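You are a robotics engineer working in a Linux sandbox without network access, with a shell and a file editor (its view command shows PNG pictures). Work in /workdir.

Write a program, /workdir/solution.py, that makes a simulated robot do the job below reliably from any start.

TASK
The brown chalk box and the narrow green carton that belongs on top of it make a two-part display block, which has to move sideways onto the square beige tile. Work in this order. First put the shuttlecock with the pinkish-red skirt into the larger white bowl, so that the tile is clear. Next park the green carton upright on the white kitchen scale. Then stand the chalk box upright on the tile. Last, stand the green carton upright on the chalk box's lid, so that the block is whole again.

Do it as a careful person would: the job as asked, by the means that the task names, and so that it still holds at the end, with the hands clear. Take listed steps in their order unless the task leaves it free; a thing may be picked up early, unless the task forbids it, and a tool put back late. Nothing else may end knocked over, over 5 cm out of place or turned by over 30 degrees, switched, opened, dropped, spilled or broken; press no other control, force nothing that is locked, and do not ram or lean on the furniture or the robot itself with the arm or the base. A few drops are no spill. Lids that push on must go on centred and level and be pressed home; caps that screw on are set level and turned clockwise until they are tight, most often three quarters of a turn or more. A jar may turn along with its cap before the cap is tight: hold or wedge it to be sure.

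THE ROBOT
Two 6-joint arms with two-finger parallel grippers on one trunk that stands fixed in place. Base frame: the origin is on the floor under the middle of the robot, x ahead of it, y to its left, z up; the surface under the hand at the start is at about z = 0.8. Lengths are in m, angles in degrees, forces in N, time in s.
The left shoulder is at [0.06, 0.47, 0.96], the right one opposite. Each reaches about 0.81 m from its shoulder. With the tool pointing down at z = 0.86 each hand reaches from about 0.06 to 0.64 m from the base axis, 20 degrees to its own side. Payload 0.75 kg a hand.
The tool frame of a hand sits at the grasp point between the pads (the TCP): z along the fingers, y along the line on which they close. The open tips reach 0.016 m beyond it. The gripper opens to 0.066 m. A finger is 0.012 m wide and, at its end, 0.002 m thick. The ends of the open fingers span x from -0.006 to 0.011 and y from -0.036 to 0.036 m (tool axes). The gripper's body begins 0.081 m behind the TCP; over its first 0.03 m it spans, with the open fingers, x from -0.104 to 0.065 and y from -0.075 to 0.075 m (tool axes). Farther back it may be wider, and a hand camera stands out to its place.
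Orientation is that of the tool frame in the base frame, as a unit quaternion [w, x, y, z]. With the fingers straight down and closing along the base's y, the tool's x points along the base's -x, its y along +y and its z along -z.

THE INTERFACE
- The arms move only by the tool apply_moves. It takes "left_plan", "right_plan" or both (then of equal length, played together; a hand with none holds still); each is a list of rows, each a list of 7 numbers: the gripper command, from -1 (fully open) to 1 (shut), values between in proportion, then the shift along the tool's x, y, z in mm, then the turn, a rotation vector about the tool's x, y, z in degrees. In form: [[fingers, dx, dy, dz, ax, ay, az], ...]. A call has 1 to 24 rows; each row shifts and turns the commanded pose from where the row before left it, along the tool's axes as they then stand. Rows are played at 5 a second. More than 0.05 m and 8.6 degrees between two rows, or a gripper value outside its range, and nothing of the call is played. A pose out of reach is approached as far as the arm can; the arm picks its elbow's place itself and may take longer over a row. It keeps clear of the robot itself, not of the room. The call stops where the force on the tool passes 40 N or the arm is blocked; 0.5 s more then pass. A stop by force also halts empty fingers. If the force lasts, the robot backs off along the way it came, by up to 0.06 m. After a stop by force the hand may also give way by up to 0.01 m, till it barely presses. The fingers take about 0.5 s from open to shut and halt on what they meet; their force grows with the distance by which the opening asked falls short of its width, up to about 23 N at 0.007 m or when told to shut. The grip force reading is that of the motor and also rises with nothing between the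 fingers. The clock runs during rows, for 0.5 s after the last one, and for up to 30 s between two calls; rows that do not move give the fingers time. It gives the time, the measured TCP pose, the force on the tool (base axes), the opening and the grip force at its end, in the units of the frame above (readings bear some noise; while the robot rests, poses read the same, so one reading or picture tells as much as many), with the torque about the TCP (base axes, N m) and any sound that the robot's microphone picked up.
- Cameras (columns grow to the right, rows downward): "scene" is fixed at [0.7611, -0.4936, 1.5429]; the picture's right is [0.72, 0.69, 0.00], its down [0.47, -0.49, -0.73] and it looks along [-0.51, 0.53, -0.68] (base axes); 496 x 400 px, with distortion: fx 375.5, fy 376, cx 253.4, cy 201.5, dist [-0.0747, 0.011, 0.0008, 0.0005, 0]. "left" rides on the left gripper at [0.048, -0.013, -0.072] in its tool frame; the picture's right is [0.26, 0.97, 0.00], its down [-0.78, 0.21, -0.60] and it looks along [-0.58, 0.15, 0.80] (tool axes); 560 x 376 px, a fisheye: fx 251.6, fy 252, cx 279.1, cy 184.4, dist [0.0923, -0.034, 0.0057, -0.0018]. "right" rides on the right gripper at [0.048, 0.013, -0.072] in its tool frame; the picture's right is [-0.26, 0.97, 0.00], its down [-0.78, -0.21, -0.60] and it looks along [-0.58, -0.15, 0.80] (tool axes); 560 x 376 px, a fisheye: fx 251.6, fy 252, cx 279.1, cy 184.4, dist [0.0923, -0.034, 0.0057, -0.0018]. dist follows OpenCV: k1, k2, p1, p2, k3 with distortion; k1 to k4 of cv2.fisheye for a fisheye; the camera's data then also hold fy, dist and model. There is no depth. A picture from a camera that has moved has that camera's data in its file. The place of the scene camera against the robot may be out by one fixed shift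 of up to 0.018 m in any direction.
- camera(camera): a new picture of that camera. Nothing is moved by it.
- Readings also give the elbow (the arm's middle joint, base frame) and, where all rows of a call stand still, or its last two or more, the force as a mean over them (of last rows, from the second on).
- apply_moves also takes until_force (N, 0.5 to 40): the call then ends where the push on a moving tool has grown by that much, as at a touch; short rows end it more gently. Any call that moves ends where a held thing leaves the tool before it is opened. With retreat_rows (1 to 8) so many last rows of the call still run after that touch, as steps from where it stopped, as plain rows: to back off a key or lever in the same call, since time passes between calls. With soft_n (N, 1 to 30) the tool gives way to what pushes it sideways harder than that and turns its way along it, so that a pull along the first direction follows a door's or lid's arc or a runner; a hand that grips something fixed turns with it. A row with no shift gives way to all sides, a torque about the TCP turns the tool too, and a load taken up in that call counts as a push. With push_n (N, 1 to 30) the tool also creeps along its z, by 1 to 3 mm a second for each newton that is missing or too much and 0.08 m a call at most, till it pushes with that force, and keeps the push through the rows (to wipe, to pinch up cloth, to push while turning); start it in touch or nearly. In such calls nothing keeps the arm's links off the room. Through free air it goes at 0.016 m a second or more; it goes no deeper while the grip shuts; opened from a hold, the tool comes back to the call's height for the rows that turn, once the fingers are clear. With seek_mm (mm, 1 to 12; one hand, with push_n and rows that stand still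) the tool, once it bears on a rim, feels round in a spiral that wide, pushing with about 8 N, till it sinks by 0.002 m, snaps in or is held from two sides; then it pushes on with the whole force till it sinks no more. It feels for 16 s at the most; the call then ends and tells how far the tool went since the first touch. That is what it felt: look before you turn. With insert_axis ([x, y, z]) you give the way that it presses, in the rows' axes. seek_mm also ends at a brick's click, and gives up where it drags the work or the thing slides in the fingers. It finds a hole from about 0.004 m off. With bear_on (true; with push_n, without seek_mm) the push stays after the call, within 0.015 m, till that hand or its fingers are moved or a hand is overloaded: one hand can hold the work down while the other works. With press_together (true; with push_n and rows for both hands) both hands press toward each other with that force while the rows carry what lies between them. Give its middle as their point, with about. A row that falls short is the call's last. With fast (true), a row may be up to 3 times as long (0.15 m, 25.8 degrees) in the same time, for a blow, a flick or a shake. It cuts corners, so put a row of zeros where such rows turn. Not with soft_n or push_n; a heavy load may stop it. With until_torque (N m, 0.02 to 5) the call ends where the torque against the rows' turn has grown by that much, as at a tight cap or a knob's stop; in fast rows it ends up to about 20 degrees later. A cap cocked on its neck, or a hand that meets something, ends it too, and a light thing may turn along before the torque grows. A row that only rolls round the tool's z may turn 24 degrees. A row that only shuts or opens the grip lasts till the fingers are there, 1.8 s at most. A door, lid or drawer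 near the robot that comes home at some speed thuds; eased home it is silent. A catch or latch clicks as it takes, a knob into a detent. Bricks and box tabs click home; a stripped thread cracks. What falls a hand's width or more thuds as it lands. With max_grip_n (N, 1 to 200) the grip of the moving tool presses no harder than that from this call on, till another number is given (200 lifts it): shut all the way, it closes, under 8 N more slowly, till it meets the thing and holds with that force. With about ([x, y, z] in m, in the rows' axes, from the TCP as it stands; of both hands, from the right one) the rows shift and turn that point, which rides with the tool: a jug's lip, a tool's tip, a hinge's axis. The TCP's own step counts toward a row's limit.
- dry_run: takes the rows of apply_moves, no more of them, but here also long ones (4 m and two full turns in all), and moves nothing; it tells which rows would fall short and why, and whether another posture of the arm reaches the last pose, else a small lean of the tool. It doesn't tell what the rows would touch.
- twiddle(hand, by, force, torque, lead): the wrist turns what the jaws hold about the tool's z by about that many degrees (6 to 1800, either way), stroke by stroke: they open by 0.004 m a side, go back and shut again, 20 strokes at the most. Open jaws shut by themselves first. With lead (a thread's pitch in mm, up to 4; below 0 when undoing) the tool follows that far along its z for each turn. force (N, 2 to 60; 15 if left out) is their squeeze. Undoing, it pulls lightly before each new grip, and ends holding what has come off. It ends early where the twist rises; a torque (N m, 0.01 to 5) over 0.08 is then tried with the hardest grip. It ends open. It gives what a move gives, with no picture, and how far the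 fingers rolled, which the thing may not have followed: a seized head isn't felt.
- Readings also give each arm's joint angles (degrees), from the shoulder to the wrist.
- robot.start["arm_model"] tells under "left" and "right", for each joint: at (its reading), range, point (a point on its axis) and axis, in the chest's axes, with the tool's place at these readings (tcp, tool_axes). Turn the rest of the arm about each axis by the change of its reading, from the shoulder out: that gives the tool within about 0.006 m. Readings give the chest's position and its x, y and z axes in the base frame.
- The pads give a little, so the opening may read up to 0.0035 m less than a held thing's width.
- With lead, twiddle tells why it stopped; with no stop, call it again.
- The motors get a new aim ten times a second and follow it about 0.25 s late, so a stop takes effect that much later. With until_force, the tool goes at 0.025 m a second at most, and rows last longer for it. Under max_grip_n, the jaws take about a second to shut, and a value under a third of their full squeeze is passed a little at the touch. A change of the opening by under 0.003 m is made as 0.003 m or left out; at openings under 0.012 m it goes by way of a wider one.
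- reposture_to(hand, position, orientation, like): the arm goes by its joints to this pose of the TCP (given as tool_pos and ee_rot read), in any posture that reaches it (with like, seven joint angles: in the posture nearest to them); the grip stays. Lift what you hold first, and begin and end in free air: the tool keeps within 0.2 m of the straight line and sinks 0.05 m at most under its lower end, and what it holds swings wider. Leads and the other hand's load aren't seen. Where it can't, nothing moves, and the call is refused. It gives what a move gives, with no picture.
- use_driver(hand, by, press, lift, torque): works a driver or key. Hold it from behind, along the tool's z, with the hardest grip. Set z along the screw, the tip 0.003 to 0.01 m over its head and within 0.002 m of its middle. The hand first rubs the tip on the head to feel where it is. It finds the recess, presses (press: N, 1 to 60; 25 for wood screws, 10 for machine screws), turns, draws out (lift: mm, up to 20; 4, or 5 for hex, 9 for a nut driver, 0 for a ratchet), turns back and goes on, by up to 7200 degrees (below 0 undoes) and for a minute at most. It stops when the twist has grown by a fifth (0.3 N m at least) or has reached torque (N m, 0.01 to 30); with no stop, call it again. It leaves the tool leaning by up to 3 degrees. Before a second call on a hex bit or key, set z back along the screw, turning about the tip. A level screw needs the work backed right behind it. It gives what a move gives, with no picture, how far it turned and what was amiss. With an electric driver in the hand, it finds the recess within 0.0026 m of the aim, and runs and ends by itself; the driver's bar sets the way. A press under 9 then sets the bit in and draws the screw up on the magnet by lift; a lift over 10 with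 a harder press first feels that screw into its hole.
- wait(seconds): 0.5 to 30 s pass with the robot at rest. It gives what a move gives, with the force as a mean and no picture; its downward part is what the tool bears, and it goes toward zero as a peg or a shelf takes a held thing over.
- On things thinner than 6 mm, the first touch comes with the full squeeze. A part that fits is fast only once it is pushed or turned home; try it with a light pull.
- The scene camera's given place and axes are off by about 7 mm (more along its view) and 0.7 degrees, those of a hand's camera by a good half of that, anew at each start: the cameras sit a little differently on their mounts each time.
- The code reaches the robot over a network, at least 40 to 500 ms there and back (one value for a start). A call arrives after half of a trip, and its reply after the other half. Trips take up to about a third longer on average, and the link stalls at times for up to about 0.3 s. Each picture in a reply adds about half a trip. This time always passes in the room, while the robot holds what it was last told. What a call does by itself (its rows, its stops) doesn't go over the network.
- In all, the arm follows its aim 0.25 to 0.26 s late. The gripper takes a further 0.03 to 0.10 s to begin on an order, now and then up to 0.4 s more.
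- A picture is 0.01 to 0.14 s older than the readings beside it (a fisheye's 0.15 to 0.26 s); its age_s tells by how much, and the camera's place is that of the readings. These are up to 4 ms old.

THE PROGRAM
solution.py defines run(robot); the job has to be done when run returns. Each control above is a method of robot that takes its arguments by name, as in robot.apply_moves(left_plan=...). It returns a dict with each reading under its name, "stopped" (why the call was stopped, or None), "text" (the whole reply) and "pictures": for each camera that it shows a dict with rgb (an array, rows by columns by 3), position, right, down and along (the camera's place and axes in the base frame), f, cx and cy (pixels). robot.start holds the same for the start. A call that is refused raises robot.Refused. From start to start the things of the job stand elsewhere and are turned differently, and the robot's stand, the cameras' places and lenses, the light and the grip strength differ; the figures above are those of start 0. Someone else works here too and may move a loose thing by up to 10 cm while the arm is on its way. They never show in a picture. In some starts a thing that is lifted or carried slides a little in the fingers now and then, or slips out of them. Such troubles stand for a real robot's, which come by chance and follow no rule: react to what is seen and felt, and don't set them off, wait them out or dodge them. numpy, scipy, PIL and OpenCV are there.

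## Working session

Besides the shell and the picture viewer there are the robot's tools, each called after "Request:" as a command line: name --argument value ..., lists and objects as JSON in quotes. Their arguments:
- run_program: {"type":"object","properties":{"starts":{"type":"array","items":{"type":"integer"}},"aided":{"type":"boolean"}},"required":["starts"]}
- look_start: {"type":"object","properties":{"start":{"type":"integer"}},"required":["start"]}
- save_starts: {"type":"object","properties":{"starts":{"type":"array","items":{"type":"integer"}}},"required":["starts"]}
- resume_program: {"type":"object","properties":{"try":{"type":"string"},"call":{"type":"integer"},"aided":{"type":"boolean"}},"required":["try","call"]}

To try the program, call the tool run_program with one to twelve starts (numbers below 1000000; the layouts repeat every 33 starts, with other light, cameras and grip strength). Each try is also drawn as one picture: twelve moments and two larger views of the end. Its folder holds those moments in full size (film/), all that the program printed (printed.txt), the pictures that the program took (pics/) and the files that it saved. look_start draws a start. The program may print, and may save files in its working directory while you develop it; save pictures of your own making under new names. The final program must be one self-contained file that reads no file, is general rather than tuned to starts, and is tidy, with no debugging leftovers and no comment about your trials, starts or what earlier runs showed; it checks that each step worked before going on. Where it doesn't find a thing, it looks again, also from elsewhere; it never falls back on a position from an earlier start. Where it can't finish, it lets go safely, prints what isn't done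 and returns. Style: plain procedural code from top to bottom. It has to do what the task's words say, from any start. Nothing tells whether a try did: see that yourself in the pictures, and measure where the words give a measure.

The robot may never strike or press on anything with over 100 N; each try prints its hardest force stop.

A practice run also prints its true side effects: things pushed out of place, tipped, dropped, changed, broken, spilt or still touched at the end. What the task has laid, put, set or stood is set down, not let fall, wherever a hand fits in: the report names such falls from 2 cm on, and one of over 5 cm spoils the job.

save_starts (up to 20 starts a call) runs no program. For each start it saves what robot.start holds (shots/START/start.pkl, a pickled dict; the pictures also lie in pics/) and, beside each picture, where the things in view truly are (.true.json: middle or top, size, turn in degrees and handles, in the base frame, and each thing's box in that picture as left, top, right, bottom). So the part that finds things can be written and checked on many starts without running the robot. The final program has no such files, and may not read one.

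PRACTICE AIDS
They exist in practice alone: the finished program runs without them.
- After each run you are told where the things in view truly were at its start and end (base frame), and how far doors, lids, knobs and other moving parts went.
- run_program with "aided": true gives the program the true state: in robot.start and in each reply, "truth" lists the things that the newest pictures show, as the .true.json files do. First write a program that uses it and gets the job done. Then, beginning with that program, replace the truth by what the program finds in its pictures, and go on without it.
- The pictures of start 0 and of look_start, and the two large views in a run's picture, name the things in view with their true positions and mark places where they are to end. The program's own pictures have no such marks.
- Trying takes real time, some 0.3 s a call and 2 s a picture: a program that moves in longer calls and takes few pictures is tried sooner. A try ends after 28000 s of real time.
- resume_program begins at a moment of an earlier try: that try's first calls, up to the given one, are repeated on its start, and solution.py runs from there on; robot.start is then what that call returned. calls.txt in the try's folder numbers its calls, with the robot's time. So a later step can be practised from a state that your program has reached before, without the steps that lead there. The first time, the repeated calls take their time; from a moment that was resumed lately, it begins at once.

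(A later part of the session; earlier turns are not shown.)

View /workdir/m248b.png

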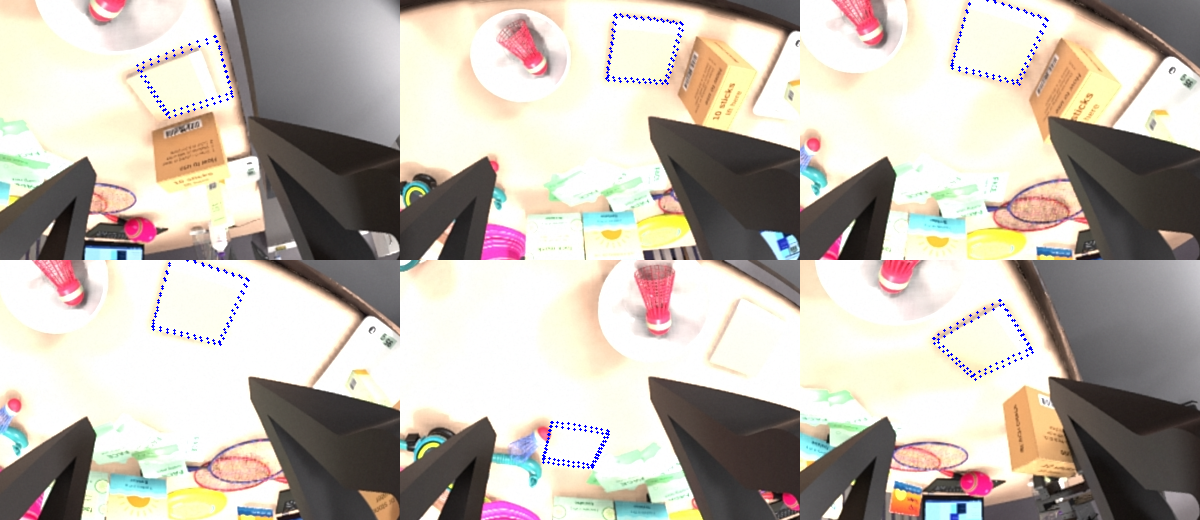

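```bash
cd /workdir && cat vision.py
```

```text
"""Clear the tile and move the two-part display block onto it.

The right hand puts the shuttlecock into the bowl and then serves as a camera; the left hand moves carton and box.
Things are found by fitting their shapes to the colours and edges in the hand cameras' pictures. Each fit also tells
how the hand truly leans from its readings.
"""
import cv2
import numpy as np
from scipy.spatial.transform import Rotation

UP = np.array([0.0, 0.0, 1.0])
TABLE_Z = 0.8
TILE_Z = TABLE_Z + 0.012
SCALE_Z = TABLE_Z + 0.018
BOX_HEIGHT = 0.118
OPENING = 0.066
SHOULDERS = {"left": [0.06, 0.47, 0.96], "right": [0.06, -0.47, 0.96]}
WRIST = 0.2  # from the wrist to the grasp point
EASY_REACH, FULL_REACH = 0.545, 0.578  # from the shoulder to the wrist
GRIP_FORCE = 15
ATTEMPTS = 4
SLIDE = 0.075  # room kept under a carried thing, which may slide down in the fingers
PARKING_ANGLE = -45  # the hand's heading over the scale, from the line that leads out from the shoulder

# Tool position, heading, tilt and the middle of the table area that is searched from there.
VIEWPOINTS = {
    "left": [([0.18, 0.24, 1.2], -15, 15, [0.40, 0.22]), ([0.24, 0.10, 1.17], -25, 15, [0.40, 0.03]),
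             ([0.26, 0.42, 1.15], -25, 15, [0.42, 0.33])],
    "right": [([0.20, -0.18, 1.17], 15, 15, [0.38, -0.17]), ([0.24, -0.11, 1.14], 30, 15, [0.39, 0.0]),
              ([0.28, -0.36, 1.12], 25, 10, [0.40, -0.30])],
}

# height: of the grip above the base; depth: below the top; short: of the middle, so that the hand's camera clears it;
# widths: of a good grip; play: sideways error allowed before the fingers go down; period: of the headings that serve;
# stations: places to look from, behind and above the top.
GRASPS = {
    "shuttlecock": {"height": 0.023, "depth": 0.012, "short": 0.0, "widths": (0.02, 0.04), "play": 0.008, "period": 180,
                    "stations": [(0.03, 0.115), (0.005, 0.045)]},
    "carton": {"height": 0.082, "depth": 0.055, "short": 0.0, "widths": (0.033, 0.05), "play": 0.005, "period": 90,
               "stations": [(0.10, 0.07), (0.04, 0.05), (0.015, 0.033)]},
    "box": {"height": 0.076, "depth": 0.042, "short": 0.007, "widths": (0.053, 0.063), "play": 0.0011, "period": 180,
            "stations": [(0.09, 0.095), (0.007, 0.07), (0.007, 0.047), (0.007, 0.027)]},
}

CAMERA_ON_HAND = {"left": [0.048, -0.013, -0.0725], "right": [0.048, 0.013, -0.0725]}
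# Outline of one open finger in tool axes: outer edge, tip, inner edge.
FINGER = np.array([[13.0, 45.9, -8.0], [8.0, 35.4, 16.8], [8.0, 33.0, 16.8],
                   [-1.7, 33.0, 16.8], [-15.0, 36.7, -20.0]]) / 1000

# Log(red / green) and log(blue / green) of each material, less those of the table.
COLOURS = {"table": (0.02, -0.01), "brown": (0.08, -0.23), "green": (-0.19, -0.13),
           "white": (-0.15, 0.12), "mint": (-0.28, 0.07), "orange": (0.15, -0.7), "red": (0.7, 0.25)}


def turn(vector):
    return Rotation.from_rotvec(vector).as_matrix()


def unit(v):
    return v / (np.linalg.norm(v, axis=-1, keepdims=True) + 1e-12)


def rectangle(length, width, radius=0.0):
    angles = np.radians([0, 30, 60, 90] if radius else [45])
    points = []
    for k, (sx, sy) in enumerate([(1, 1), (-1, 1), (-1, -1), (1, -1)]):
        for a in angles + k * np.pi / 2:
            points.append([sx * (length / 2 - radius) + radius * np.cos(a),
                           sy * (width / 2 - radius) + radius * np.sin(a), 0.0])
    return np.array(points)


def solid(outline, profile, rotation=np.eye(3), shift=(0, 0, 0)):
    """Samples of a solid made of rings: the outline, scaled, at each (height, scale) of the profile.

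    edges holds point, direction and both face normals; faces holds point and normal times area.
    """
    profile = [(profile[0][0], 1e-3)] + profile + [(profile[-1][0], 1e-3)]
    rings = np.array([outline * scale + height * UP for height, scale in profile])
    following = np.roll(rings, -1, 1)
    normals = unit(np.cross(following[1:] - rings[:-1], rings[1:] - following[:-1]))
    edges, faces = [], []
    for k, i in np.ndindex(normals.shape[:2]):
        a, b, c, d, normal = rings[k, i], following[k, i], rings[k + 1, i], following[k + 1, i], normals[k, i]
        for start, end, other in [(a, c, normals[k, i - 1]), (a, b, normals[max(k - 1, 0), i])]:
            if normal @ other < 0.999:
                count = max(1, round(np.linalg.norm(end - start) / 0.004))
                edges += [(start + (end - start) * (j + 0.5) / count, unit(end - start), normal, other)
                          for j in range(count)]
        m, n = (int(np.ceil(np.linalg.norm(e) / 0.05)) for e in (b + d - a - c, c + d - a - b))
        for s, t in (np.array(list(np.ndindex(2 * m, n))) + 0.5) / [2 * m, n]:
            p, q = a + (b - a) * s, c + (d - c) * s
            area = np.linalg.norm(np.cross((b - a) * (1 - t) + (d - c) * t, q - p)) / (2 * m * n)
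            faces.append((p + (q - p) * t, normal * area))
    edges, faces = np.array(edges) @ rotation.T, np.array(faces) @ rotation.T
    edges[:, 0] += shift
    faces[:, 0] += shift
    return {"edges": edges, "faces": faces, "creases": len(outline) == 4}


def block(length, width, height, radius=0.0):
    return dict(solid(rectangle(length, width, radius), [(0, 1), (height, 1)]), size=(length, width, height))


def circle(count):
    angles = np.arange(count) * 2 * np.pi / count
    return np.stack([np.cos(angles), np.sin(angles), 0 * angles], 1)


# Each origin is the middle of the base; the shuttlecock's lies under its cork, with x towards the tip.
# colours: its own; hiders: those of things that may be in front of it; period: of its symmetry; least: fit accepted.
SHAPES = {
    "box": dict(block(0.130, 0.060, BOX_HEIGHT),
                colours=["brown"], hiders=["green", "orange", "mint", "red"], period=180, least=0.7),
    "carton": dict(block(0.046, 0.040, 0.137),
                   colours=["green", "orange"], hiders=[], period=180, least=0.75),
    "tile": dict(block(0.120, 0.120, TILE_Z - TABLE_Z),
                 colours=["table", "white"], hiders=["red", "brown"], period=90, least=0.97),
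    "scale": dict(block(0.220, 0.170, SCALE_Z - TABLE_Z, 0.018),
                  colours=["white"], hiders=["brown", "green"], period=180, least=0.7),
    "bowl": dict(solid(circle(24), [(0, 0.034), (0.015, 0.051), (0.04, 0.066), (0.068, 0.075)]),
                 colours=["white"], hiders=["red"], period=1, least=0.85),
    "shuttlecock": dict(solid(circle(16), [(-0.069, 0.0265), (-0.0105, 0.013), (-0.01, 0.0165), (0.009, 0.0165),
                                           (0.017, 0.0143), (0.023, 0.008), (0.025, 0.002)],
                              turn([0, np.radians(95), 0]), (0, 0, 0.0175)),
                        colours=["red"], hiders=[], period=360, least=0.75),
}


def pixels(picture, points):
    """Fisheye projection of points given in the camera's axes."""
    x, y, z = np.moveaxis(points, -1, 0)
    radius = np.hypot(x, y) + 1e-9
    angle = np.arctan2(radius, z)
    k1, k2, k3, k4 = (float(k) for k in picture["dist"])
    a2 = angle * angle
    scale = angle * (1 + a2 * (k1 + a2 * (k2 + a2 * (k3 + a2 * k4)))) / radius
    scale = np.where(angle < 1.3, scale, 10 / radius)
    return np.stack([picture["f"] * x * scale + picture["cx"], picture["fy"] * y * scale + picture["cy"]], -1)


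def sample(image, at):
    """Image values at sub-pixel places, zero outside."""
    count = at.size // 2
    values = cv2.remap(image, np.resize(np.float32(at), (count // 200 + 1, 200, 2)), None, cv2.INTER_LINEAR)
    return values.reshape(-1, *image.shape[2:])[:count].reshape(at.shape[:-1] + image.shape[2:])


def chroma(logs):
    return np.dstack([logs[..., 0] - logs[..., 1], logs[..., 2] - logs[..., 1]])


def table_colour(picture):
    smooth = cv2.GaussianBlur(picture["rgb"].astype(np.float32), (0, 0), 1.0)
    tint = chroma(np.log(smooth + 15))
    beige = ((smooth[..., 0] > 120) & (smooth[..., 0] < 248) & (np.abs(tint[..., 0] - 0.2) < 0.16)
             & (np.abs(tint[..., 1] + 0.16) < 0.16))
    return np.median(tint[beige], 0)


def materials(rgb, table):
    """Per-pixel share of each material, allowing for channels that are over-exposed."""
    logs = np.log(cv2.GaussianBlur(rgb.astype(np.float32), (0, 0), 0.8) + 15)
    tint, full = chroma(logs), np.float32(np.log(268))
    weights = {}
    for name, colour in COLOURS.items():
        u, v = np.float32(table + colour)
        green = logs[..., 2] - v
        expected = chroma(np.minimum(np.dstack([green + u, green, logs[..., 2]]), full))
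        spread = {"red": 0.16, "orange": 0.08}.get(name, 0.045)
        weights[name] = (1 + (((tint - expected) / spread) ** 2).sum(2) / 4) ** -3
    light = logs.max(2)
    weights["white"] *= 2 * np.clip((light - np.log(125)) / 0.4, 0, 1)
    lit = np.clip((light - np.log(50)) / 0.3, 0, 1)
    return {name: w * lit for name, w in weights.items()}


def finger_mask(picture, axes, place, gap):
    """One where neither the hand's own fingers nor the lens rim are in the way."""
    rows, columns = np.indices(picture["rgb"].shape[:2])
    free = (np.hypot(columns - picture["cx"], rows - picture["cy"]) < 280).astype(np.uint8)
    root = [FINGER[1] + 3.0 * (FINGER[0] - FINGER[1]), [-0.02, 0.09, -0.05], FINGER[3] + 2.3 * (FINGER[4] - FINGER[3])]
    ring = np.vstack([FINGER[3:0:-1], root]) - [0, (OPENING - gap) / 2, 0]
    ring = np.concatenate([np.linspace(a, b, 12) for a, b in zip(ring, np.roll(ring, -1, 0))])
    for side in (1, -1):
        cv2.fillPoly(free, [np.int32(pixels(picture, (ring * [1, side, 1] - place) @ axes))], 0)
    return cv2.erode(free, np.ones((5, 5), np.uint8), borderValue=0).astype(np.float32)


def make_view(picture, tcp, tool, gap, mount, table):
    """A hand picture with all that the fits need. mount: the camera's axes and place on the hand."""
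    axes, place = mount
    smooth = cv2.GaussianBlur(picture["rgb"].astype(np.float32), (0, 0), 0.6)
    roots = np.sqrt(smooth + 10)
    contrast = np.dstack([roots.mean(2), 3 * (roots[..., 0] - roots[..., 1]), 3 * (roots[..., 2] - roots[..., 1])])
    return {"picture": picture, "tcp": tcp, "axes": tool @ axes, "offset": tool @ place, "contrast": contrast,
            "glare": np.float32(smooth[..., 1] > 250), "share": materials(picture["rgb"], table),
            "free": finger_mask(picture, axes, place, gap)}


def camera_pose(view, lean):
    return lean @ view["axes"], view["tcp"] + lean @ view["offset"]


def without(view, lean, name, pose):
    """The view with the part that a thing hides left out."""
    axes, eye = camera_pose(view, lean)
    at = pixels(view["picture"], (SHAPES[name]["edges"][:, 0] @ pose["R"].T + pose["p"] - eye) @ axes)
    hull, free = cv2.convexHull(np.int32(at)), view["free"].copy()
    cv2.fillPoly(free, [hull], 0)
    cv2.polylines(free, [hull], True, 0, 7)
    return dict(view, free=free)


def aspect(view, name):
    """The view with evidence for one thing: towards 1 on its colours, -1 on others, 0 where it may be hidden."""
    shape, share = SHAPES[name], dict(view["share"])
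    if name == "carton":
        share["brown"] = np.maximum(share["brown"] - share["green"], 0)  # the two look alike when over-exposed
    own, hiders, rest = (np.max([share[c] for c in names] + [0 * view["free"]], 0) for names in
                         (shape["colours"], shape["hiders"], set(COLOURS) - {*shape["colours"], *shape["hiders"]}))
    rest += 0.004
    seen = (own - rest) / (own + rest + np.maximum(hiders - np.maximum(own, rest), 0))
    if name == "shuttlecock":
        seen = cv2.morphologyEx(seen, cv2.MORPH_CLOSE, cv2.getStructuringElement(cv2.MORPH_ELLIPSE, (13, 13)))
    return dict(view, name=name, seen=seen * view["free"])


def find_mount(picture, axes, place):
    """The camera's true place on the hand, from the outline of the open fingers."""
    bright = cv2.GaussianBlur(picture["rgb"].max(2).astype(np.float32), (0, 0), 0.7)
    points, ahead = [], []
    for side in (1, -1):
        corners = FINGER * [1, side, 1]
        for i, first, last, count in [(0, 0.1, 0.85, 12), (2, 0.25, 0.75, 6), (3, 0.05, 0.7, 12)]:
            points += [corners[i] + s * (corners[i + 1] - corners[i]) for s in np.linspace(first, last, count)]
            ahead += [0.001 * side * unit(corners[i + 1] - corners[i])] * count
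    points, ahead = np.array(points), np.array(ahead)
    at = pixels(picture, (points - place) @ axes)
    normals = unit(pixels(picture, (points + ahead - place) @ axes) - at)[:, ::-1] * [-1, 1]
    grid = np.stack(np.meshgrid(*[np.arange(-6, 7)] * 3), -1).reshape(-1, 3)
    for spacing, width in [(0.002, 4.0), (0.0005, 1.5), (0.00012, 0.7)]:
        places = place + spacing * grid
        at = pixels(picture, (points - places[:, None]) @ axes)
        steps = sample(bright, at + width * normals) - sample(bright, at - width * normals)
        place = places[np.sqrt(steps.clip(0)).sum(1).argmax()]
    return place


def edge_field(view, blur):
    """Sharp edges as doubled-angle vectors of their normals, spread over blur pixels."""
    smooth = cv2.GaussianBlur(view["contrast"], (0, 0), 0.9)
    smooth -= cv2.GaussianBlur(smooth, (0, 0), 4.0)
    gx, gy = (cv2.Sobel(smooth, cv2.CV_32F, dx, 1 - dx) / 8 for dx in (1, 0))
    field = np.dstack([(gx * gx - gy * gy).sum(2), 2 * (gx * gy).sum(2)])
    power = np.linalg.norm(field, axis=2)
    field *= (view["free"] / (cv2.dilate(power, np.ones((9, 9), np.uint8)) + 0.012))[..., None]
    field = cv2.GaussianBlur(field, (0, 0), blur) * blur
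    return field / np.maximum(np.linalg.norm(field, axis=2, keepdims=True), 1)


def coverage(view, lean, places, rotation):
    """For each place: the mean evidence within the thing's outline there, and the share of it in view.

    Glare may take the colour from a lid, so there it hardly counts against the thing.
    """
    axes, eye = camera_pose(view, lean)
    faces = SHAPES[view["name"]]["faces"]
    points, normals = np.float32(np.moveaxis(faces @ rotation.T @ axes, 1, 0))
    rays = np.float32((places - eye) @ axes)[:, None] + points
    areas = np.maximum(-np.einsum("pij,ij->pi", rays, normals), 0) / np.einsum("pij,pij->pi", rays, rays) ** 1.5
    areas /= areas.sum(1, keepdims=True) + 1e-9
    at = pixels(view["picture"], rays)
    floor = np.where((unit(faces[:, 1])[:, 2] > 0.9) & (view["name"] in ("box", "carton")), -0.1, -1)
    return (areas * np.maximum(sample(view["seen"], at), floor)).sum(1), (areas * sample(view["free"], at)).sum(1)


def outline_score(view, lean, field, places, rotation):
    """For each place: how well the picture's edges follow the thing's outline, and how much of its colour spills."""
    axes, eye = camera_pose(view, lean)
    shape = SHAPES[view["name"]]
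    edges = shape["edges"][::len(shape["edges"]) // 110 + 1]
    points, along, first, second = np.float32(np.moveaxis(edges @ rotation.T @ axes, 1, 0))
    rays = np.float32((places - eye) @ axes)[:, None] + points
    outline = np.einsum("pij,ij->pi", rays, first) * np.einsum("pij,ij->pi", rays, second) < 0
    place, edge = np.nonzero(outline)
    at = pixels(view["picture"], rays[outline])
    tx, ty = unit(pixels(view["picture"], rays[outline] + 0.002 * along[edge]) - at).T
    found = sample(field, at)
    follow = found[:, 0] * (ty * ty - tx * tx) - found[:, 1] * 2 * tx * ty
    away = unit(np.cross(rays[outline], along[edge]))
    away *= np.sign((away * (first + second)[edge]).sum(1, keepdims=True))
    spill = sample(view["seen"], pixels(view["picture"], unit(rays[outline]) + 0.025 * away)).clip(0)
    spill *= "table" not in shape["colours"]
    return (np.bincount(place, values, len(places)) / (outline.sum(1) + 1) for values in (follow, spill))


def match_edges(view, lean, place, rotation, reach):
    """Seek the picture's edges within reach pixels of the thing's visible edges."""
    axes, eye = camera_pose(view, lean)
    shape = SHAPES[view["name"]]
    points, along, first, second = np.moveaxis(shape["edges"] @ rotation.T, 1, 0)
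    points = points + place
    facing = np.array([(unit(eye - points) * n).sum(1) for n in (first, second)])
    outline = (facing.max(0) > 0) & (facing.min(0) < 0.04)
    keep = outline | ((facing.min(0) > 0.15) & shape["creases"])
    at = pixels(view["picture"], (points - eye) @ axes)
    keep &= sample(view["free"], at) > 0.99
    if keep.sum() < 5:
        return None
    points, along, at, outline, away = points[keep], along[keep], at[keep], outline[keep], (first + second)[keep]
    slopes = np.stack([pixels(view["picture"], (points + 1e-5 * e - eye) @ axes) - at for e in np.eye(3)], 2) / 1e-5
    tangents = unit(np.einsum("nij,nj->ni", slopes, along))
    normals = tangents[:, ::-1] * [1, -1]
    normals *= np.sign(np.einsum("ni,nij,nj->n", normals, slopes, away))[:, None]
    offsets = np.arange(-reach - 3, reach + 3.1, 0.5)
    lines = at[:, None] + normals[:, None] * offsets[:, None]
    profile = np.mean([sample(view["contrast"], lines + s * tangents[:, None]) for s in (-2, 0, 2)], 0)
    inside, free = sample(view["seen"], lines), sample(view["free"], lines)
    step = np.linalg.norm(profile[:, 8:-4] - profile[:, 4:-8], axis=2)
    step *= np.minimum(free[:, :-12], free[:, 12:]) > 0.99
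    by_colour = outline[:, None] & ("table" not in shape["colours"])
    floor = 0.25 + 0.3 * sample(view["glare"], lines[:, :-12])
    strength = np.sqrt(step) * np.where(by_colour, np.clip((inside[:, :-12] - inside[:, 12:]) / 2, floor, 1), 0.6)
    offsets = offsets[6:-6]
    peak = np.zeros(step.shape, bool)
    peak[:, 1:-1] = (step[:, 1:-1] >= step[:, :-2]) & (step[:, 1:-1] > step[:, 2:]) & (step[:, 1:-1] > 0.15)
    best = np.argmax(strength * peak * np.exp(-0.5 * (offsets / reach) ** 2), 1).clip(1, len(offsets) - 2)
    rows = np.arange(len(best))
    before, top, after = (step[rows, best + k] for k in (-1, 0, 1))
    miss = offsets[best] + 0.25 * (before - after) / np.minimum(before - 2 * top + after, -1e-6) * peak[rows, best]
    trust = np.minimum(strength[rows, best] / 0.6, 1) * peak[rows, best]
    blank = profile[..., 0].min(1) > np.sqrt(255)
    return points, np.einsum("ni,nij->nj", normals, slopes), miss, trust, blank


def refine(view, lean, lean_slack, pose, level):
    """Fit a pose and the hand's lean to the picture's edges.

    A pose has a place p and axes R. It keeps upright and near the level, less strictly if it is held.
    """
    place, axes, fitted, edges, strain = pose["p"], pose["R"], lean, 0.0, 0.0
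    lift, tilt = (0.012, 0.06) if pose.get("held") else (0.005, 0.002)
    stiffness = np.array([np.radians(lean_slack)] * 3 + [0.03, 0.03, lift, tilt, tilt, 0.3]) ** -2
    for reach in (12, 12, 8, 8, 5, 5, 3, 3, 2):
        found = match_edges(view, fitted, place, axes, reach)
        if found is None:
            break
        points, slopes, miss, trust, blank = found
        rates = np.hstack([-np.cross(points - view["tcp"], slopes), slopes, np.cross(points - place, slopes)])
        weights = trust / (1 + (2.5 * miss / reach) ** 2) / max(1.5, reach / 2) ** 2
        drift = [*Rotation.from_matrix(fitted @ lean.T).as_rotvec(), 0, 0, place[2] - level, *np.cross(UP, axes[:, 2])]
        change = np.linalg.solve(rates.T @ (rates * weights[:, None]) + np.diag(stiffness),
                                 rates.T @ (weights * miss) - stiffness * drift)
        fitted, place, axes = turn(change[:3]) @ fitted, place + change[3:6], turn(change[6:]) @ axes
        edges = float(np.mean(np.maximum(trust * (np.abs(miss) < 1.3), 0.5 * blank)))
        strain = float(stiffness @ np.square(drift))
    fill, shown = (float(value[0]) for value in coverage(view, fitted, place[None], axes))
    return dict(pose, p=place, R=axes, lean=fitted, shown=shown, edges=edges, strain=strain, fill=fill / (shown + 1e-6))


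def fittest(poses):
    return max(poses, key=lambda pose: pose["merit"])


def search(view, lean, lean_slack, guess, radius):
    """The best fit of a thing within radius of a guess. A fit next to the guess is preferred."""
    shape = SHAPES[view["name"]]
    steps = np.arange(-radius, radius + 1e-6, 0.01)
    places = guess["p"] + np.array([[x, y, 0] for x in steps for y in steps if np.hypot(x, y) < radius + 0.005])
    middle = guess["p"] + UP * shape["faces"][:, 0, 2].mean()
    field = edge_field(view, min(1.5 / np.linalg.norm(middle - camera_pose(view, lean)[1]), 10.0))
    soft = dict(view, seen=cv2.GaussianBlur(view["seen"], (0, 0), 2.0))
    rotations = [turn(UP * np.radians(yaw)) for yaw in range(0, shape["period"], 10)]
    scores = []
    for rotation in rotations:
        follow, spill = outline_score(soft, lean, field, places, rotation)
        scores.append(coverage(soft, lean, places, rotation)[0] + follow - 0.6 * spill)
    scores = np.array(scores)

    def fit(start, start_lean):
        pose = refine(view, start_lean, lean_slack, start, guess["p"][2])
        _, spill = outline_score(view, pose["lean"], field, pose["p"][None], pose["R"])
        off = np.linalg.norm(pose["p"] - guess["p"])
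        bonus, enough = (0.1, 0.13) if off < 0.025 else (0.0, 0.3)
        unlikely = 3 * max(Rotation.from_matrix(pose["lean"]).magnitude() - 0.14, 0) + 10 * max(off - radius - 0.01, 0)
        unlikely += guess.get("held", False) and abs(pose["R"][:, 0] @ guess["R"][:, 0]) < 0.8
        evidence = pose["edges"] + 0.4 * min(pose["fill"], 0.55) - 0.4 * spill[0]
        pose["match"] = evidence * min(pose["shown"] / enough, 1) + bonus - unlikely
        pose["merit"] = pose["match"] + 0.5 * pose["shown"] - min(0.012 * pose["strain"], 0.2)
        return pose

    fits = [fit(guess, lean)]
    for _ in range(10):
        k, i = np.unravel_index(scores.argmax(), scores.shape)
        fits.append(fit(dict(guess, p=places[i], R=rotations[k]), lean))
        scores[np.ix_(np.arange(k - 1, k + 2) % len(scores), np.linalg.norm(places - places[i], axis=1) < 0.016)] = -9
    best = fittest(fits)
    fits += [fit(dict(best, R=turn(UP * np.radians(yaw)) @ best["R"]), best["lean"]) for yaw in (-12, 0, 12, 90)]
    best = fittest(fits)
    sight = unit(best["p"] + UP * shape["faces"][:, 0, 2].max() - camera_pose(view, best["lean"])[1])
    fits += [fit(dict(best, p=best["p"] + depth * sight), best["lean"]) for depth in (-0.02, -0.01, 0.01, 0.02)]
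    for ring in (0.024 * circle(8), 0.012 * circle(4)):
        best = fittest(fits)
        fits += [fit(dict(best, p=best["p"] + way), lean) for way in ring @ best["R"].T]
    return fittest(fits)
```

```bash
cd /workdir && cat job.py
```

```text
def tool_axes(heading, tilt):
    """Fingers down, leaning by tilt towards heading and closing across it."""
    return Rotation.from_euler("ZY", [heading, 180 - tilt], degrees=True).as_matrix()


def direction(heading):
    return np.array([np.cos(np.radians(heading)), np.sin(np.radians(heading)), 0.0])


def bearing(vector):
    return np.degrees(np.arctan2(vector[1], vector[0]))


def nearest(angle, wish, period):
    """The angle, give or take whole periods, that is nearest to wish."""
    return wish + (angle - wish + period / 2) % period - period / 2


def flat(vector):
    return np.linalg.norm(vector[:2])


def upright(place, heading=0.0):
    return {"p": np.array(place, float), "R": turn(UP * np.radians(heading))}


def picture_axes(picture):
    return Rotation.from_matrix(np.array([picture["right"], picture["down"], picture["along"]], float).T).as_matrix()


def read(arm, name):
    return np.array(arm["reply"][arm["side"] + "_" + name], float)


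def tcp(arm):
    return read(arm, "tool_pos")


def read_axes(arm):
    return Rotation.from_quat(np.roll(read(arm, "ee_rot"), -1)).as_matrix()


def outward(arm, place):
    return bearing(place - arm["shoulder"])


def holding(arm):
    return arm["load"] is not None and read(arm, "finger_gap") > arm["load"]["gap"] - 0.008


def held_pose(arm):
    tool = arm["lean"] @ read_axes(arm)
    return {"p": tcp(arm) + tool @ arm["load"]["p"], "R": tool @ arm["load"]["R"], "held": True}


def make_arm(robot, side, known, lost):
    """All that is kept about one arm.

    aim: the commanded axes; lean: how the hand truly leans from its readings.
    Both arms share known, the last pose of each thing, and lost, the things that have to be searched for.
    """
    arm = {"robot": robot, "side": side, "known": known, "lost": lost, "reply": robot.start,
           "shoulder": np.array(SHOULDERS[side]), "grip": -1.0, "lean": np.eye(3), "load": None}
    picture = robot.start["pictures"][side]
    arm["aim"] = read_axes(arm)
    axes = arm["aim"].T @ picture_axes(picture)
    arm["given place"] = (picture["position"] - tcp(arm)) @ arm["aim"]
    arm["mount"] = axes, find_mount(picture, axes, np.array(CAMERA_ON_HAND[side]))
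    arm["table"] = table_colour(picture)
    return arm


def move(arm, shift, rotation=None, step=0.025, rest=0):
    """Shift the commanded pose along the base's axes and turn it to rotation."""
    start = arm["aim"]
    arm["aim"] = start if rotation is None else rotation
    swing = Rotation.from_matrix(start.T @ arm["aim"]).as_rotvec()
    count = int(np.ceil(max(1, np.linalg.norm(shift) / step, np.degrees(np.linalg.norm(swing)) / 6)))
    rows = [[*(1000 * shift @ start @ turn(swing * i / count) / count), *np.degrees(swing / count)]
            for i in range(count)]
    rows = [[float(v) for v in [arm["grip"], *row]] for row in rows + [[0] * 6] * rest]
    for i in range(0, len(rows), 24):
        arm["reply"] = arm["robot"].apply_moves(**{arm["side"] + "_plan": rows[i:i + 24]}, max_grip_n=GRIP_FORCE)
        if arm["reply"]["stopped"]:
            break
    if arm["reply"]["stopped"] or Rotation.from_matrix(arm["aim"].T @ read_axes(arm)).magnitude() > 0.15:
        arm["aim"] = read_axes(arm)
        raise RuntimeError(arm["reply"]["stopped"] or "the arm has fallen short")


def stretch(arm, position, rotation):
    return np.linalg.norm(position - WRIST * rotation[:, 2] - arm["shoulder"])


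def least_tilt(arm, floor, goals):
    """The least tilt from floor on with which the arm easily reaches each (position, heading), or else the best one."""
    def excess(tilt):
        return max(EASY_REACH, *(stretch(arm, position, tool_axes(heading, tilt)) for position, heading in goals))

    return min(range(floor, 52, 2), key=lambda tilt: excess(tilt) + 0.0007 * tilt)


def within_reach(arm, position, rotation):
    position = np.array(position, float)
    while stretch(arm, position, rotation) > FULL_REACH and flat(position - arm["shoulder"]) > 0.2:
        position -= 0.002 * direction(outward(arm, position))
    return position


def go(arm, position, heading, tilt, step=0.025):
    """Move to a pose, or as near to it as the arm reaches, allowing for the hand's lean."""
    rotation = arm["lean"].T @ tool_axes(heading, tilt)
    position = within_reach(arm, position, rotation)
    now = nearest(bearing(arm["aim"][:, 1]) - 90, outward(arm, tcp(arm)), 360)
    then = nearest(heading, outward(arm, position), 360)
    if abs(then - now) > 130:
        move(arm, (position - tcp(arm)) / 2, tool_axes((now + then) / 2, tilt), step)
    move(arm, position - tcp(arm), rotation, step, rest=1)
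    if np.linalg.norm(position - tcp(arm)) > 0.03:
        move(arm, position - tcp(arm), rest=1)


def rise(arm, height):
    """Go up until the tool is at least at this height."""
    for _ in range(3):
        if tcp(arm)[2] < height:
            move(arm, within_reach(arm, [*tcp(arm)[:2], height + 0.012], arm["aim"]) - tcp(arm), step=0.015)


def withdraw(arm):
    """Go up and back towards the shoulder, out of the other arm's way."""
    rise(arm, max(1.1, tcp(arm)[2] + 0.02))
    spare = flat(tcp(arm) - arm["shoulder"]) - 0.36
    if spare > 0.02:
        move(arm, -spare * direction(outward(arm, tcp(arm))), step=0.02)


def look(arm):
    picture = arm["robot"].camera(camera=arm["side"])["pictures"][arm["side"]]
    tool = picture_axes(picture) @ arm["mount"][0].T
    view = make_view(picture, picture["position"] - tool @ arm["given place"], tool, float(read(arm, "finger_gap")),
                     arm["mount"], arm["table"])
    return without(view, arm["lean"], arm["load"]["name"], held_pose(arm)) if holding(arm) else view


def find(arm, view, name, guesses, radius, slack):
    """The pose of a thing that is seen within radius of a guess, or None. slack: degrees that the lean may change."""
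    if name == "tile":
        view = without(view, arm["lean"], "bowl", arm["known"]["bowl"])
    view = aspect(view, name)
    pose = fittest(search(view, arm["lean"], slack, guess, radius) for guess in guesses)
    return pose if pose["match"] > SHAPES[name]["least"] else None


def remember(arm, name, pose):
    arm["known"][name], arm["lean"] = pose, pose["lean"]
    arm["lost"].discard(name)


def observe(arm, name, slack=2.0, view=None):
    """Whether a thing is seen around where it last was."""
    pose = find(arm, view or look(arm), name, [arm["known"][name]], 0.12, slack)
    arm["lost"].add(name)
    if pose:
        remember(arm, name, pose)
    return pose is not None


def home_in(arm, name, side_angle, floor_tilt, goals):
    """Come down over a thing, looking at each station. Gives the point to grip, the heading and the tilt."""
    grasp, known = GRASPS[name], arm["known"]
    stage, nudges, heading = 0, 0, None
    for _ in range(20):
        point = known[name]["p"] + UP * grasp["height"]
        if heading is None:
            heading = nearest(bearing(known[name]["R"][:, 0]), outward(arm, point) + side_angle, grasp["period"])
            tilt = least_tilt(arm, floor_tilt, [(point + UP * (grasp["depth"] + 0.035), heading), *goals])
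        back, height = grasp["stations"][stage]
        station = point + UP * (grasp["depth"] + height) - back * direction(heading)
        if nudges:
            station[2] = max(station[2] - 0.004, tcp(arm)[2] - 0.002)
        go(arm, station, heading, tilt if stage else min(tilt, 30))
        if not observe(arm, name, 2.0 if stage < 2 else 1.0):
            if stage == 0:
                raise RuntimeError(f"the {name} is not where it was")
            stage, nudges = 0, 0
            continue
        moved = known[name]["p"] + UP * grasp["height"] - point
        turned = nearest(bearing(known[name]["R"][:, 0]) - heading, 0, grasp["period"])
        point, heading = point + moved, heading + turned
        if flat(moved) > (0.012 if stage > 1 else 0.035) or abs(turned) > 15:
            stage, nudges, heading = 0, 0, None
        elif stage < len(grasp["stations"]) - 1:
            stage += 1
        elif abs((point - tcp(arm)) @ direction(heading + 90)) < grasp["play"] and abs(turned) < 6:
            return point - grasp["short"] * direction(heading), heading - turned, tilt
        else:
            stage, nudges = (stage, nudges + 1) if nudges < 3 else (1, 0)
    raise RuntimeError(f"the hand does not settle over the {name}")


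def enter(arm, name, point):
    """Lower the open fingers past the thing's top in short steps. Gives whether they got by without meeting it."""
    depth = GRASPS[name]["depth"]
    for height in np.arange(depth + 0.018, 0.012, -0.007):
        goal = point + UP * height
        move(arm, goal - tcp(arm), step=0.006)
        if tcp(arm)[2] > goal[2] + 0.003 and read(arm, "wrist_force")[2] > 11:
            rise(arm, point[2] + depth + 0.055)
            return False
    move(arm, point - tcp(arm), step=0.01)
    return True


def take(arm, name, side_angle, floor_tilt, goals=()):
    """Grip a thing from above, with a tilt that also reaches the goals, and lift it."""
    arm["grip"], arm["load"] = -1.0, None
    for _ in range(3):
        point, heading, tilt = home_in(arm, name, side_angle, floor_tilt, goals)
        if enter(arm, name, point):
            break
    else:
        raise RuntimeError(f"a finger keeps meeting the top of the {name}")
    arm["grip"] = 1.0
    move(arm, 0 * UP, rest=2)
    gap, (least, most) = read(arm, "finger_gap"), GRASPS[name]["widths"]
    if not least < gap < most:
        raise RuntimeError(f"the fingers have missed the {name}")
    pose, tool = arm["known"][name], tool_axes(heading, tilt)
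    lengthwise = nearest(heading, bearing(pose["R"][:, 0]), 180) + 90 * (name == "carton" and gap > 0.0412)
    arm["load"] = {"name": name, "p": (pose["p"] - tcp(arm)) @ tool * [1, 0, 1], "heading": heading, "tilt": tilt,
                   "R": tool.T @ turn(UP * np.radians(lengthwise)), "from": pose["p"], "gap": gap}
    arm["lost"].add(name)
    rise(arm, tcp(arm)[2] + 0.04)


def carry(arm, base, heading):
    """Bring the base of the held thing to a place."""
    load = arm["load"]
    go(arm, base - tool_axes(heading, load["tilt"]) @ load["p"], heading, load["tilt"], step=0.02)
    if not holding(arm):
        raise RuntimeError(f"the {load['name']} has slipped out")


def lift_to(arm, level):
    rise(arm, tcp(arm)[2] + level - held_pose(arm)["p"][2])


def hover(arm, name, spot, heading, asides, height):
    """Bring the held thing over spot(pose) of another thing, and give that spot.

    The load hides much of what is under it, so the first look is from aside, and so is a second one in case of doubt.
    """
    known, over, doubted, misses = arm["known"], False, False, 0
    for _ in range(9):
        carry(arm, spot(known[name]) + (UP * height if over else asides[misses]), heading)
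        seen = observe(arm, name)
        if over and (seen or doubted) and flat(spot(known[name]) - held_pose(arm)["p"]) < 0.018:
            return spot(known[name])
        if seen or over:
            over, doubted, misses = seen or doubted, doubted or not seen, 0
        elif misses + 1 < len(asides):
            misses += 1
        else:
            raise RuntimeError(f"the {name} is not where it was")
    raise RuntimeError(f"the hand does not settle over the {name}")


def let_go(arm, place, opening=-1.0):
    """Leave the held thing at a place and draw the fingers back out: from the box level, lest they lift its lid."""
    name = arm["load"]["name"]
    remember(arm, name, dict(upright(place, bearing(held_pose(arm)["R"][:, 0])), lean=arm["lean"]))
    arm["grip"], arm["load"] = opening, None
    move(arm, 0 * UP, rest=2)
    back = -arm["aim"][:, 2]
    move(arm, 0.1 * unit(back * [1, 1, 0]) if name == "box" else (GRASPS[name]["depth"] + 0.06) * back, step=0.012)
    arm["grip"] = -1.0


def set_down(arm, base, place):
    """Lower the held thing from base to place and let go. It may hang low in the fingers, so feel all the way."""
    shift = place - base
    level, firm = tcp(arm)[2] + shift[2], 18
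    move(arm, shift * [1, 1, 0] - 0.004 * UP)
    for _ in range(int(-shift[2] / 0.004) + 12):
        push = read(arm, "wrist_force")[2]
        near = tcp(arm)[2] < level + 0.01
        if push > (firm if near else 18):
            break
        if not near:
            firm = np.clip(push + 6, 9, 18)
        move(arm, -0.004 * UP)
    else:
        raise RuntimeError(f"the {arm['load']['name']} finds nothing to stand on")
    move(arm, (push - 5) / 2000 * UP)
    let_go(arm, place)


def put_back(arm):
    """Set down what is still held where it was taken."""
    if holding(arm):
        place, heading = arm["load"]["from"], arm["load"]["heading"]
        carry(arm, place + UP * max(held_pose(arm)["p"][2] - place[2], SLIDE), heading)
        carry(arm, place + UP * SLIDE, heading)
        set_down(arm, held_pose(arm)["p"], place)
        withdraw(arm)


def survey(arm, name, levels, attempt):
    """If a thing is lost, look for it on these levels from one viewpoint after another, with an empty hand."""
    viewpoints = VIEWPOINTS[arm["side"]]
    for index in range(attempt, attempt + len(viewpoints)):
        if name not in arm["lost"]:
            return
        put_back(arm)
        position, heading, tilt, middle = viewpoints[index % len(viewpoints)]
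        if np.linalg.norm(position - tcp(arm)) > 0.03:
            rise(arm, 1.07)
            go(arm, position, heading, tilt)
        pose = find(arm, look(arm), name, [upright([*middle, z]) for z in levels], 0.24, 2.5)
        if pose:
            remember(arm, name, pose)
    if name in arm["lost"]:
        raise RuntimeError(f"the {name} is not to be seen")


def watch(right, left, name, levels, attempt):
    """Put the right hand where it sees a thing from the side that faces away from the left arm."""
    for index in range(4):
        survey(right, name, levels, attempt + index // 2)
        place = right["known"][name]["p"]
        heading = outward(left, place) + 148 - 12 * (attempt % 2)
        position = place * [1, 1, 0] - 0.22 * direction(heading) + 1.07 * UP
        rise(right, 1.0)
        go(right, position, heading, 30)
        if observe(right, name) and flat(right["known"][name]["p"] - place) < 0.04:
            return
    raise RuntimeError(f"the {name} is not to be seen")


def stand_on(right, left, support, height):
    """Stand what the left hand holds on the middle of another thing, guided by the right hand's camera.

    The thing waits short of the support, where it hides none of it, and then goes over it.
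    """
    known, name = left["known"], left["load"]["name"]
    offset, over, doubted = 0 * UP, False, False
    lift_to(left, known[support]["p"][2] + height + SLIDE - 0.01)
    for _ in range(9):
        before = known[support]["p"]
        goal = before + UP * height - offset
        heading = outward(left, goal)
        short = 0.11 * direction(heading)
        if support == "box":
            heading += np.clip(nearest(bearing(known[support]["R"][:, 0]) - heading, 0, 90), -20, 20)
        carry(left, goal + 0.04 * UP if over else goal + SLIDE * UP - short, heading)
        view, held = look(right), held_pose(left)
        guesses = [dict(held, p=held["p"] + offset - slide * UP) for slide in (0, 0.018, 0.036, 0.054)]
        thing = find(right, view, name, guesses, 0.03 if over else 0.06, 0.3)
        if not thing:
            raise RuntimeError(f"the {name} is not seen in the hand")
        offset = thing["p"] - held["p"]
        seen = observe(right, support, 0.3, without(view, right["lean"], name, thing))
        if not seen and not over:
            raise RuntimeError(f"the {support} is not where it was")
        if flat(known[support]["p"] - before) > 0.06:
            raise RuntimeError(f"the {support} has been moved")
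        place = known[support]["p"] + UP * height
        if over and (seen or doubted) and flat(place - thing["p"]) < 0.01:
            break
        over, doubted = seen or doubted, doubted or not seen
    else:
        raise RuntimeError(f"the {name} does not settle over the {support}")
    set_down(left, thing["p"], place)
    left["lost"].discard(support)
    withdraw(left)
    known[name] = upright(place, bearing(thing["R"][:, 0]))
    if not observe(right, name, 0.3) or flat(known[name]["p"] - known[support]["p"]) > 0.02:
        raise RuntimeError(f"the {name} does not stand on the {support}")


def tried(robot, action, *arguments):
    try:
        action(*arguments)
    except (RuntimeError, robot.Refused) as trouble:
        print(f"{action.__name__.replace('_', ' ')}: {trouble}")
        return False
    return True


def shuttlecock_in_bowl(right, heading):
    """Whether the skirt's red shows inside the bowl."""
    known = right["known"]
    go(right, known["bowl"]["p"] + 0.17 * UP - 0.02 * direction(heading), heading, 10)
    view = look(right)
    if not observe(right, "bowl", view=view):
        raise RuntimeError("the bowl is not where it was")
    axes, eye = camera_pose(view, right["lean"])
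    inside = known["bowl"]["p"] + 0.03 * UP + np.concatenate([circle(16) * r for r in (0.008, 0.02, 0.032, 0.044)])
    at = pixels(view["picture"], (inside - eye) @ axes)
    return np.mean(sample(aspect(view, "shuttlecock")["seen"], at) > 0) > 0.15


def put_shuttlecock_in_bowl(right, left, attempt):
    known = right["known"]
    survey(right, "bowl", [TABLE_Z], attempt)
    if not holding(right):
        if attempt > 0 and shuttlecock_in_bowl(right, outward(right, known["bowl"]["p"])):
            return
        survey(right, "shuttlecock", [TILE_Z, TABLE_Z] if attempt else [TILE_Z], attempt)
        known.setdefault("tile", upright([*known["shuttlecock"]["p"][:2], TABLE_Z]))
        right["lost"].discard("tile")
        take(right, "shuttlecock", 0, 10)
    heading = right["load"]["heading"]
    to_cork = 0.024 * held_pose(right)["R"][:, 0]
    lift_to(right, TABLE_Z + 0.1)
    asides = [(0.025, 0.13, -0.16), (0.05, -0.16, -0.24)] @ tool_axes(heading, right["load"]["tilt"]).T
    middle = hover(right, "bowl", lambda bowl: bowl["p"] + to_cork, heading, asides, 0.1)
    carry(right, middle + 0.05 * UP, heading)
    carry(right, middle + 0.019 * UP, heading)
    let_go(right, middle, -0.4)
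    right["lost"].add("shuttlecock")
    if not shuttlecock_in_bowl(right, heading):
        raise RuntimeError("the shuttlecock is not in the bowl")


def pan(scale):
    """The middle of the scale's pan, which lies beyond its display."""
    return scale["p"] + 0.018 * scale["R"][:, 0] * np.sign(scale["R"][0, 0]) + UP * (SCALE_Z - TABLE_Z)


def park_carton_on_scale(right, left, attempt):
    known = left["known"]
    survey(left, "scale", [TABLE_Z], attempt)
    if not holding(left):
        if attempt == 0:
            survey(left, "box", [TABLE_Z], attempt)
            known["carton"] = upright([*known["box"]["p"][:2], TABLE_Z + BOX_HEIGHT], bearing(known["box"]["R"][:, 0]))
            left["lost"].discard("carton")
        survey(left, "carton", [TABLE_Z + BOX_HEIGHT, SCALE_Z, TABLE_Z], attempt)
        take(left, "carton", 0, 22)
    heading, tilt = outward(left, pan(known["scale"])) + PARKING_ANGLE, left["load"]["tilt"]
    aside = 0.08 * direction(heading + 90) - 0.26 * np.sin(np.radians(tilt)) * direction(heading)
    lift_to(left, TABLE_Z + BOX_HEIGHT + SLIDE - 0.01)
    carry(left, pan(known["scale"]) + aside + UP * (held_pose(left)["p"][2] - SCALE_Z), heading)
    middle = hover(left, "scale", pan, heading, [aside + UP * (SLIDE + 0.02)], SLIDE)
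    set_down(left, held_pose(left)["p"], middle)
    go(left, middle - 0.09 * direction(heading) + 0.2 * UP, heading, tilt)
    view = look(left)
    if not (observe(left, "carton", view=view)
            and observe(left, "scale", view=without(view, left["lean"], "carton", known["carton"]))
            and flat(known["carton"]["p"] - pan(known["scale"])) < 0.035):
        raise RuntimeError("the carton does not stand on the scale")


def stand_box_on_tile(right, left, attempt):
    known = left["known"]
    in_sight = tried(right["robot"], watch, right, left, "tile", [TABLE_Z], attempt)
    if not holding(left):
        survey(left, "box", [TABLE_Z, TILE_Z], attempt)
        rise(left, 1.01)
        goal = known["tile"]["p"] + UP * 0.16
        take(left, "box", 0, 22, [(goal, outward(left, goal))])
    if not in_sight:  # the box may have hidden it
        withdraw(left)
        watch(right, left, "tile", [TABLE_Z], attempt)
    stand_on(right, left, "tile", TILE_Z - TABLE_Z)


def stand_carton_on_box(right, left, attempt):
    known = left["known"]
    watch(right, left, "box", [TILE_Z], attempt)
    if not holding(left):
        survey(left, "carton", [SCALE_Z, TILE_Z + BOX_HEIGHT, TABLE_Z], attempt)
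        rise(left, max(1.01, known["carton"]["p"][2] + 0.17))
        goal = known["box"]["p"] + UP * (BOX_HEIGHT + 0.14)
        parked = flat(known["carton"]["p"] - known["scale"]["p"]) < 0.1
        take(left, "carton", PARKING_ANGLE if parked else 0, 26, [(goal, outward(left, goal))])
    stand_on(right, left, "box", BOX_HEIGHT)


def back_off(arm):
    """After a mishap: open empty fingers and draw back."""
    move(arm, 0 * UP, rest=3)
    if not holding(arm):
        arm["grip"], arm["load"] = -1.0, None
        move(arm, 0 * UP, rest=2)
    withdraw(arm)


def run(robot):
    known, lost = {}, set(SHAPES)
    right, left = (make_arm(robot, side, known, lost) for side in ("right", "left"))
    tried(robot, go, left, *VIEWPOINTS["left"][0][:3])
    steps = [put_shuttlecock_in_bowl, park_carton_on_scale, stand_box_on_tile, stand_carton_on_box]
    for index, step in enumerate(steps):
        arm = left if index else right
        for attempt in range(ATTEMPTS):
            if tried(robot, step, right, left, attempt):
                break
            tried(robot, back_off, arm)
        else:
            tried(robot, put_back, arm)
            print("Not done:", ", ".join(step.__name__.replace("_", " ") for step in steps[index:]))
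            return
    print("Done.")
```

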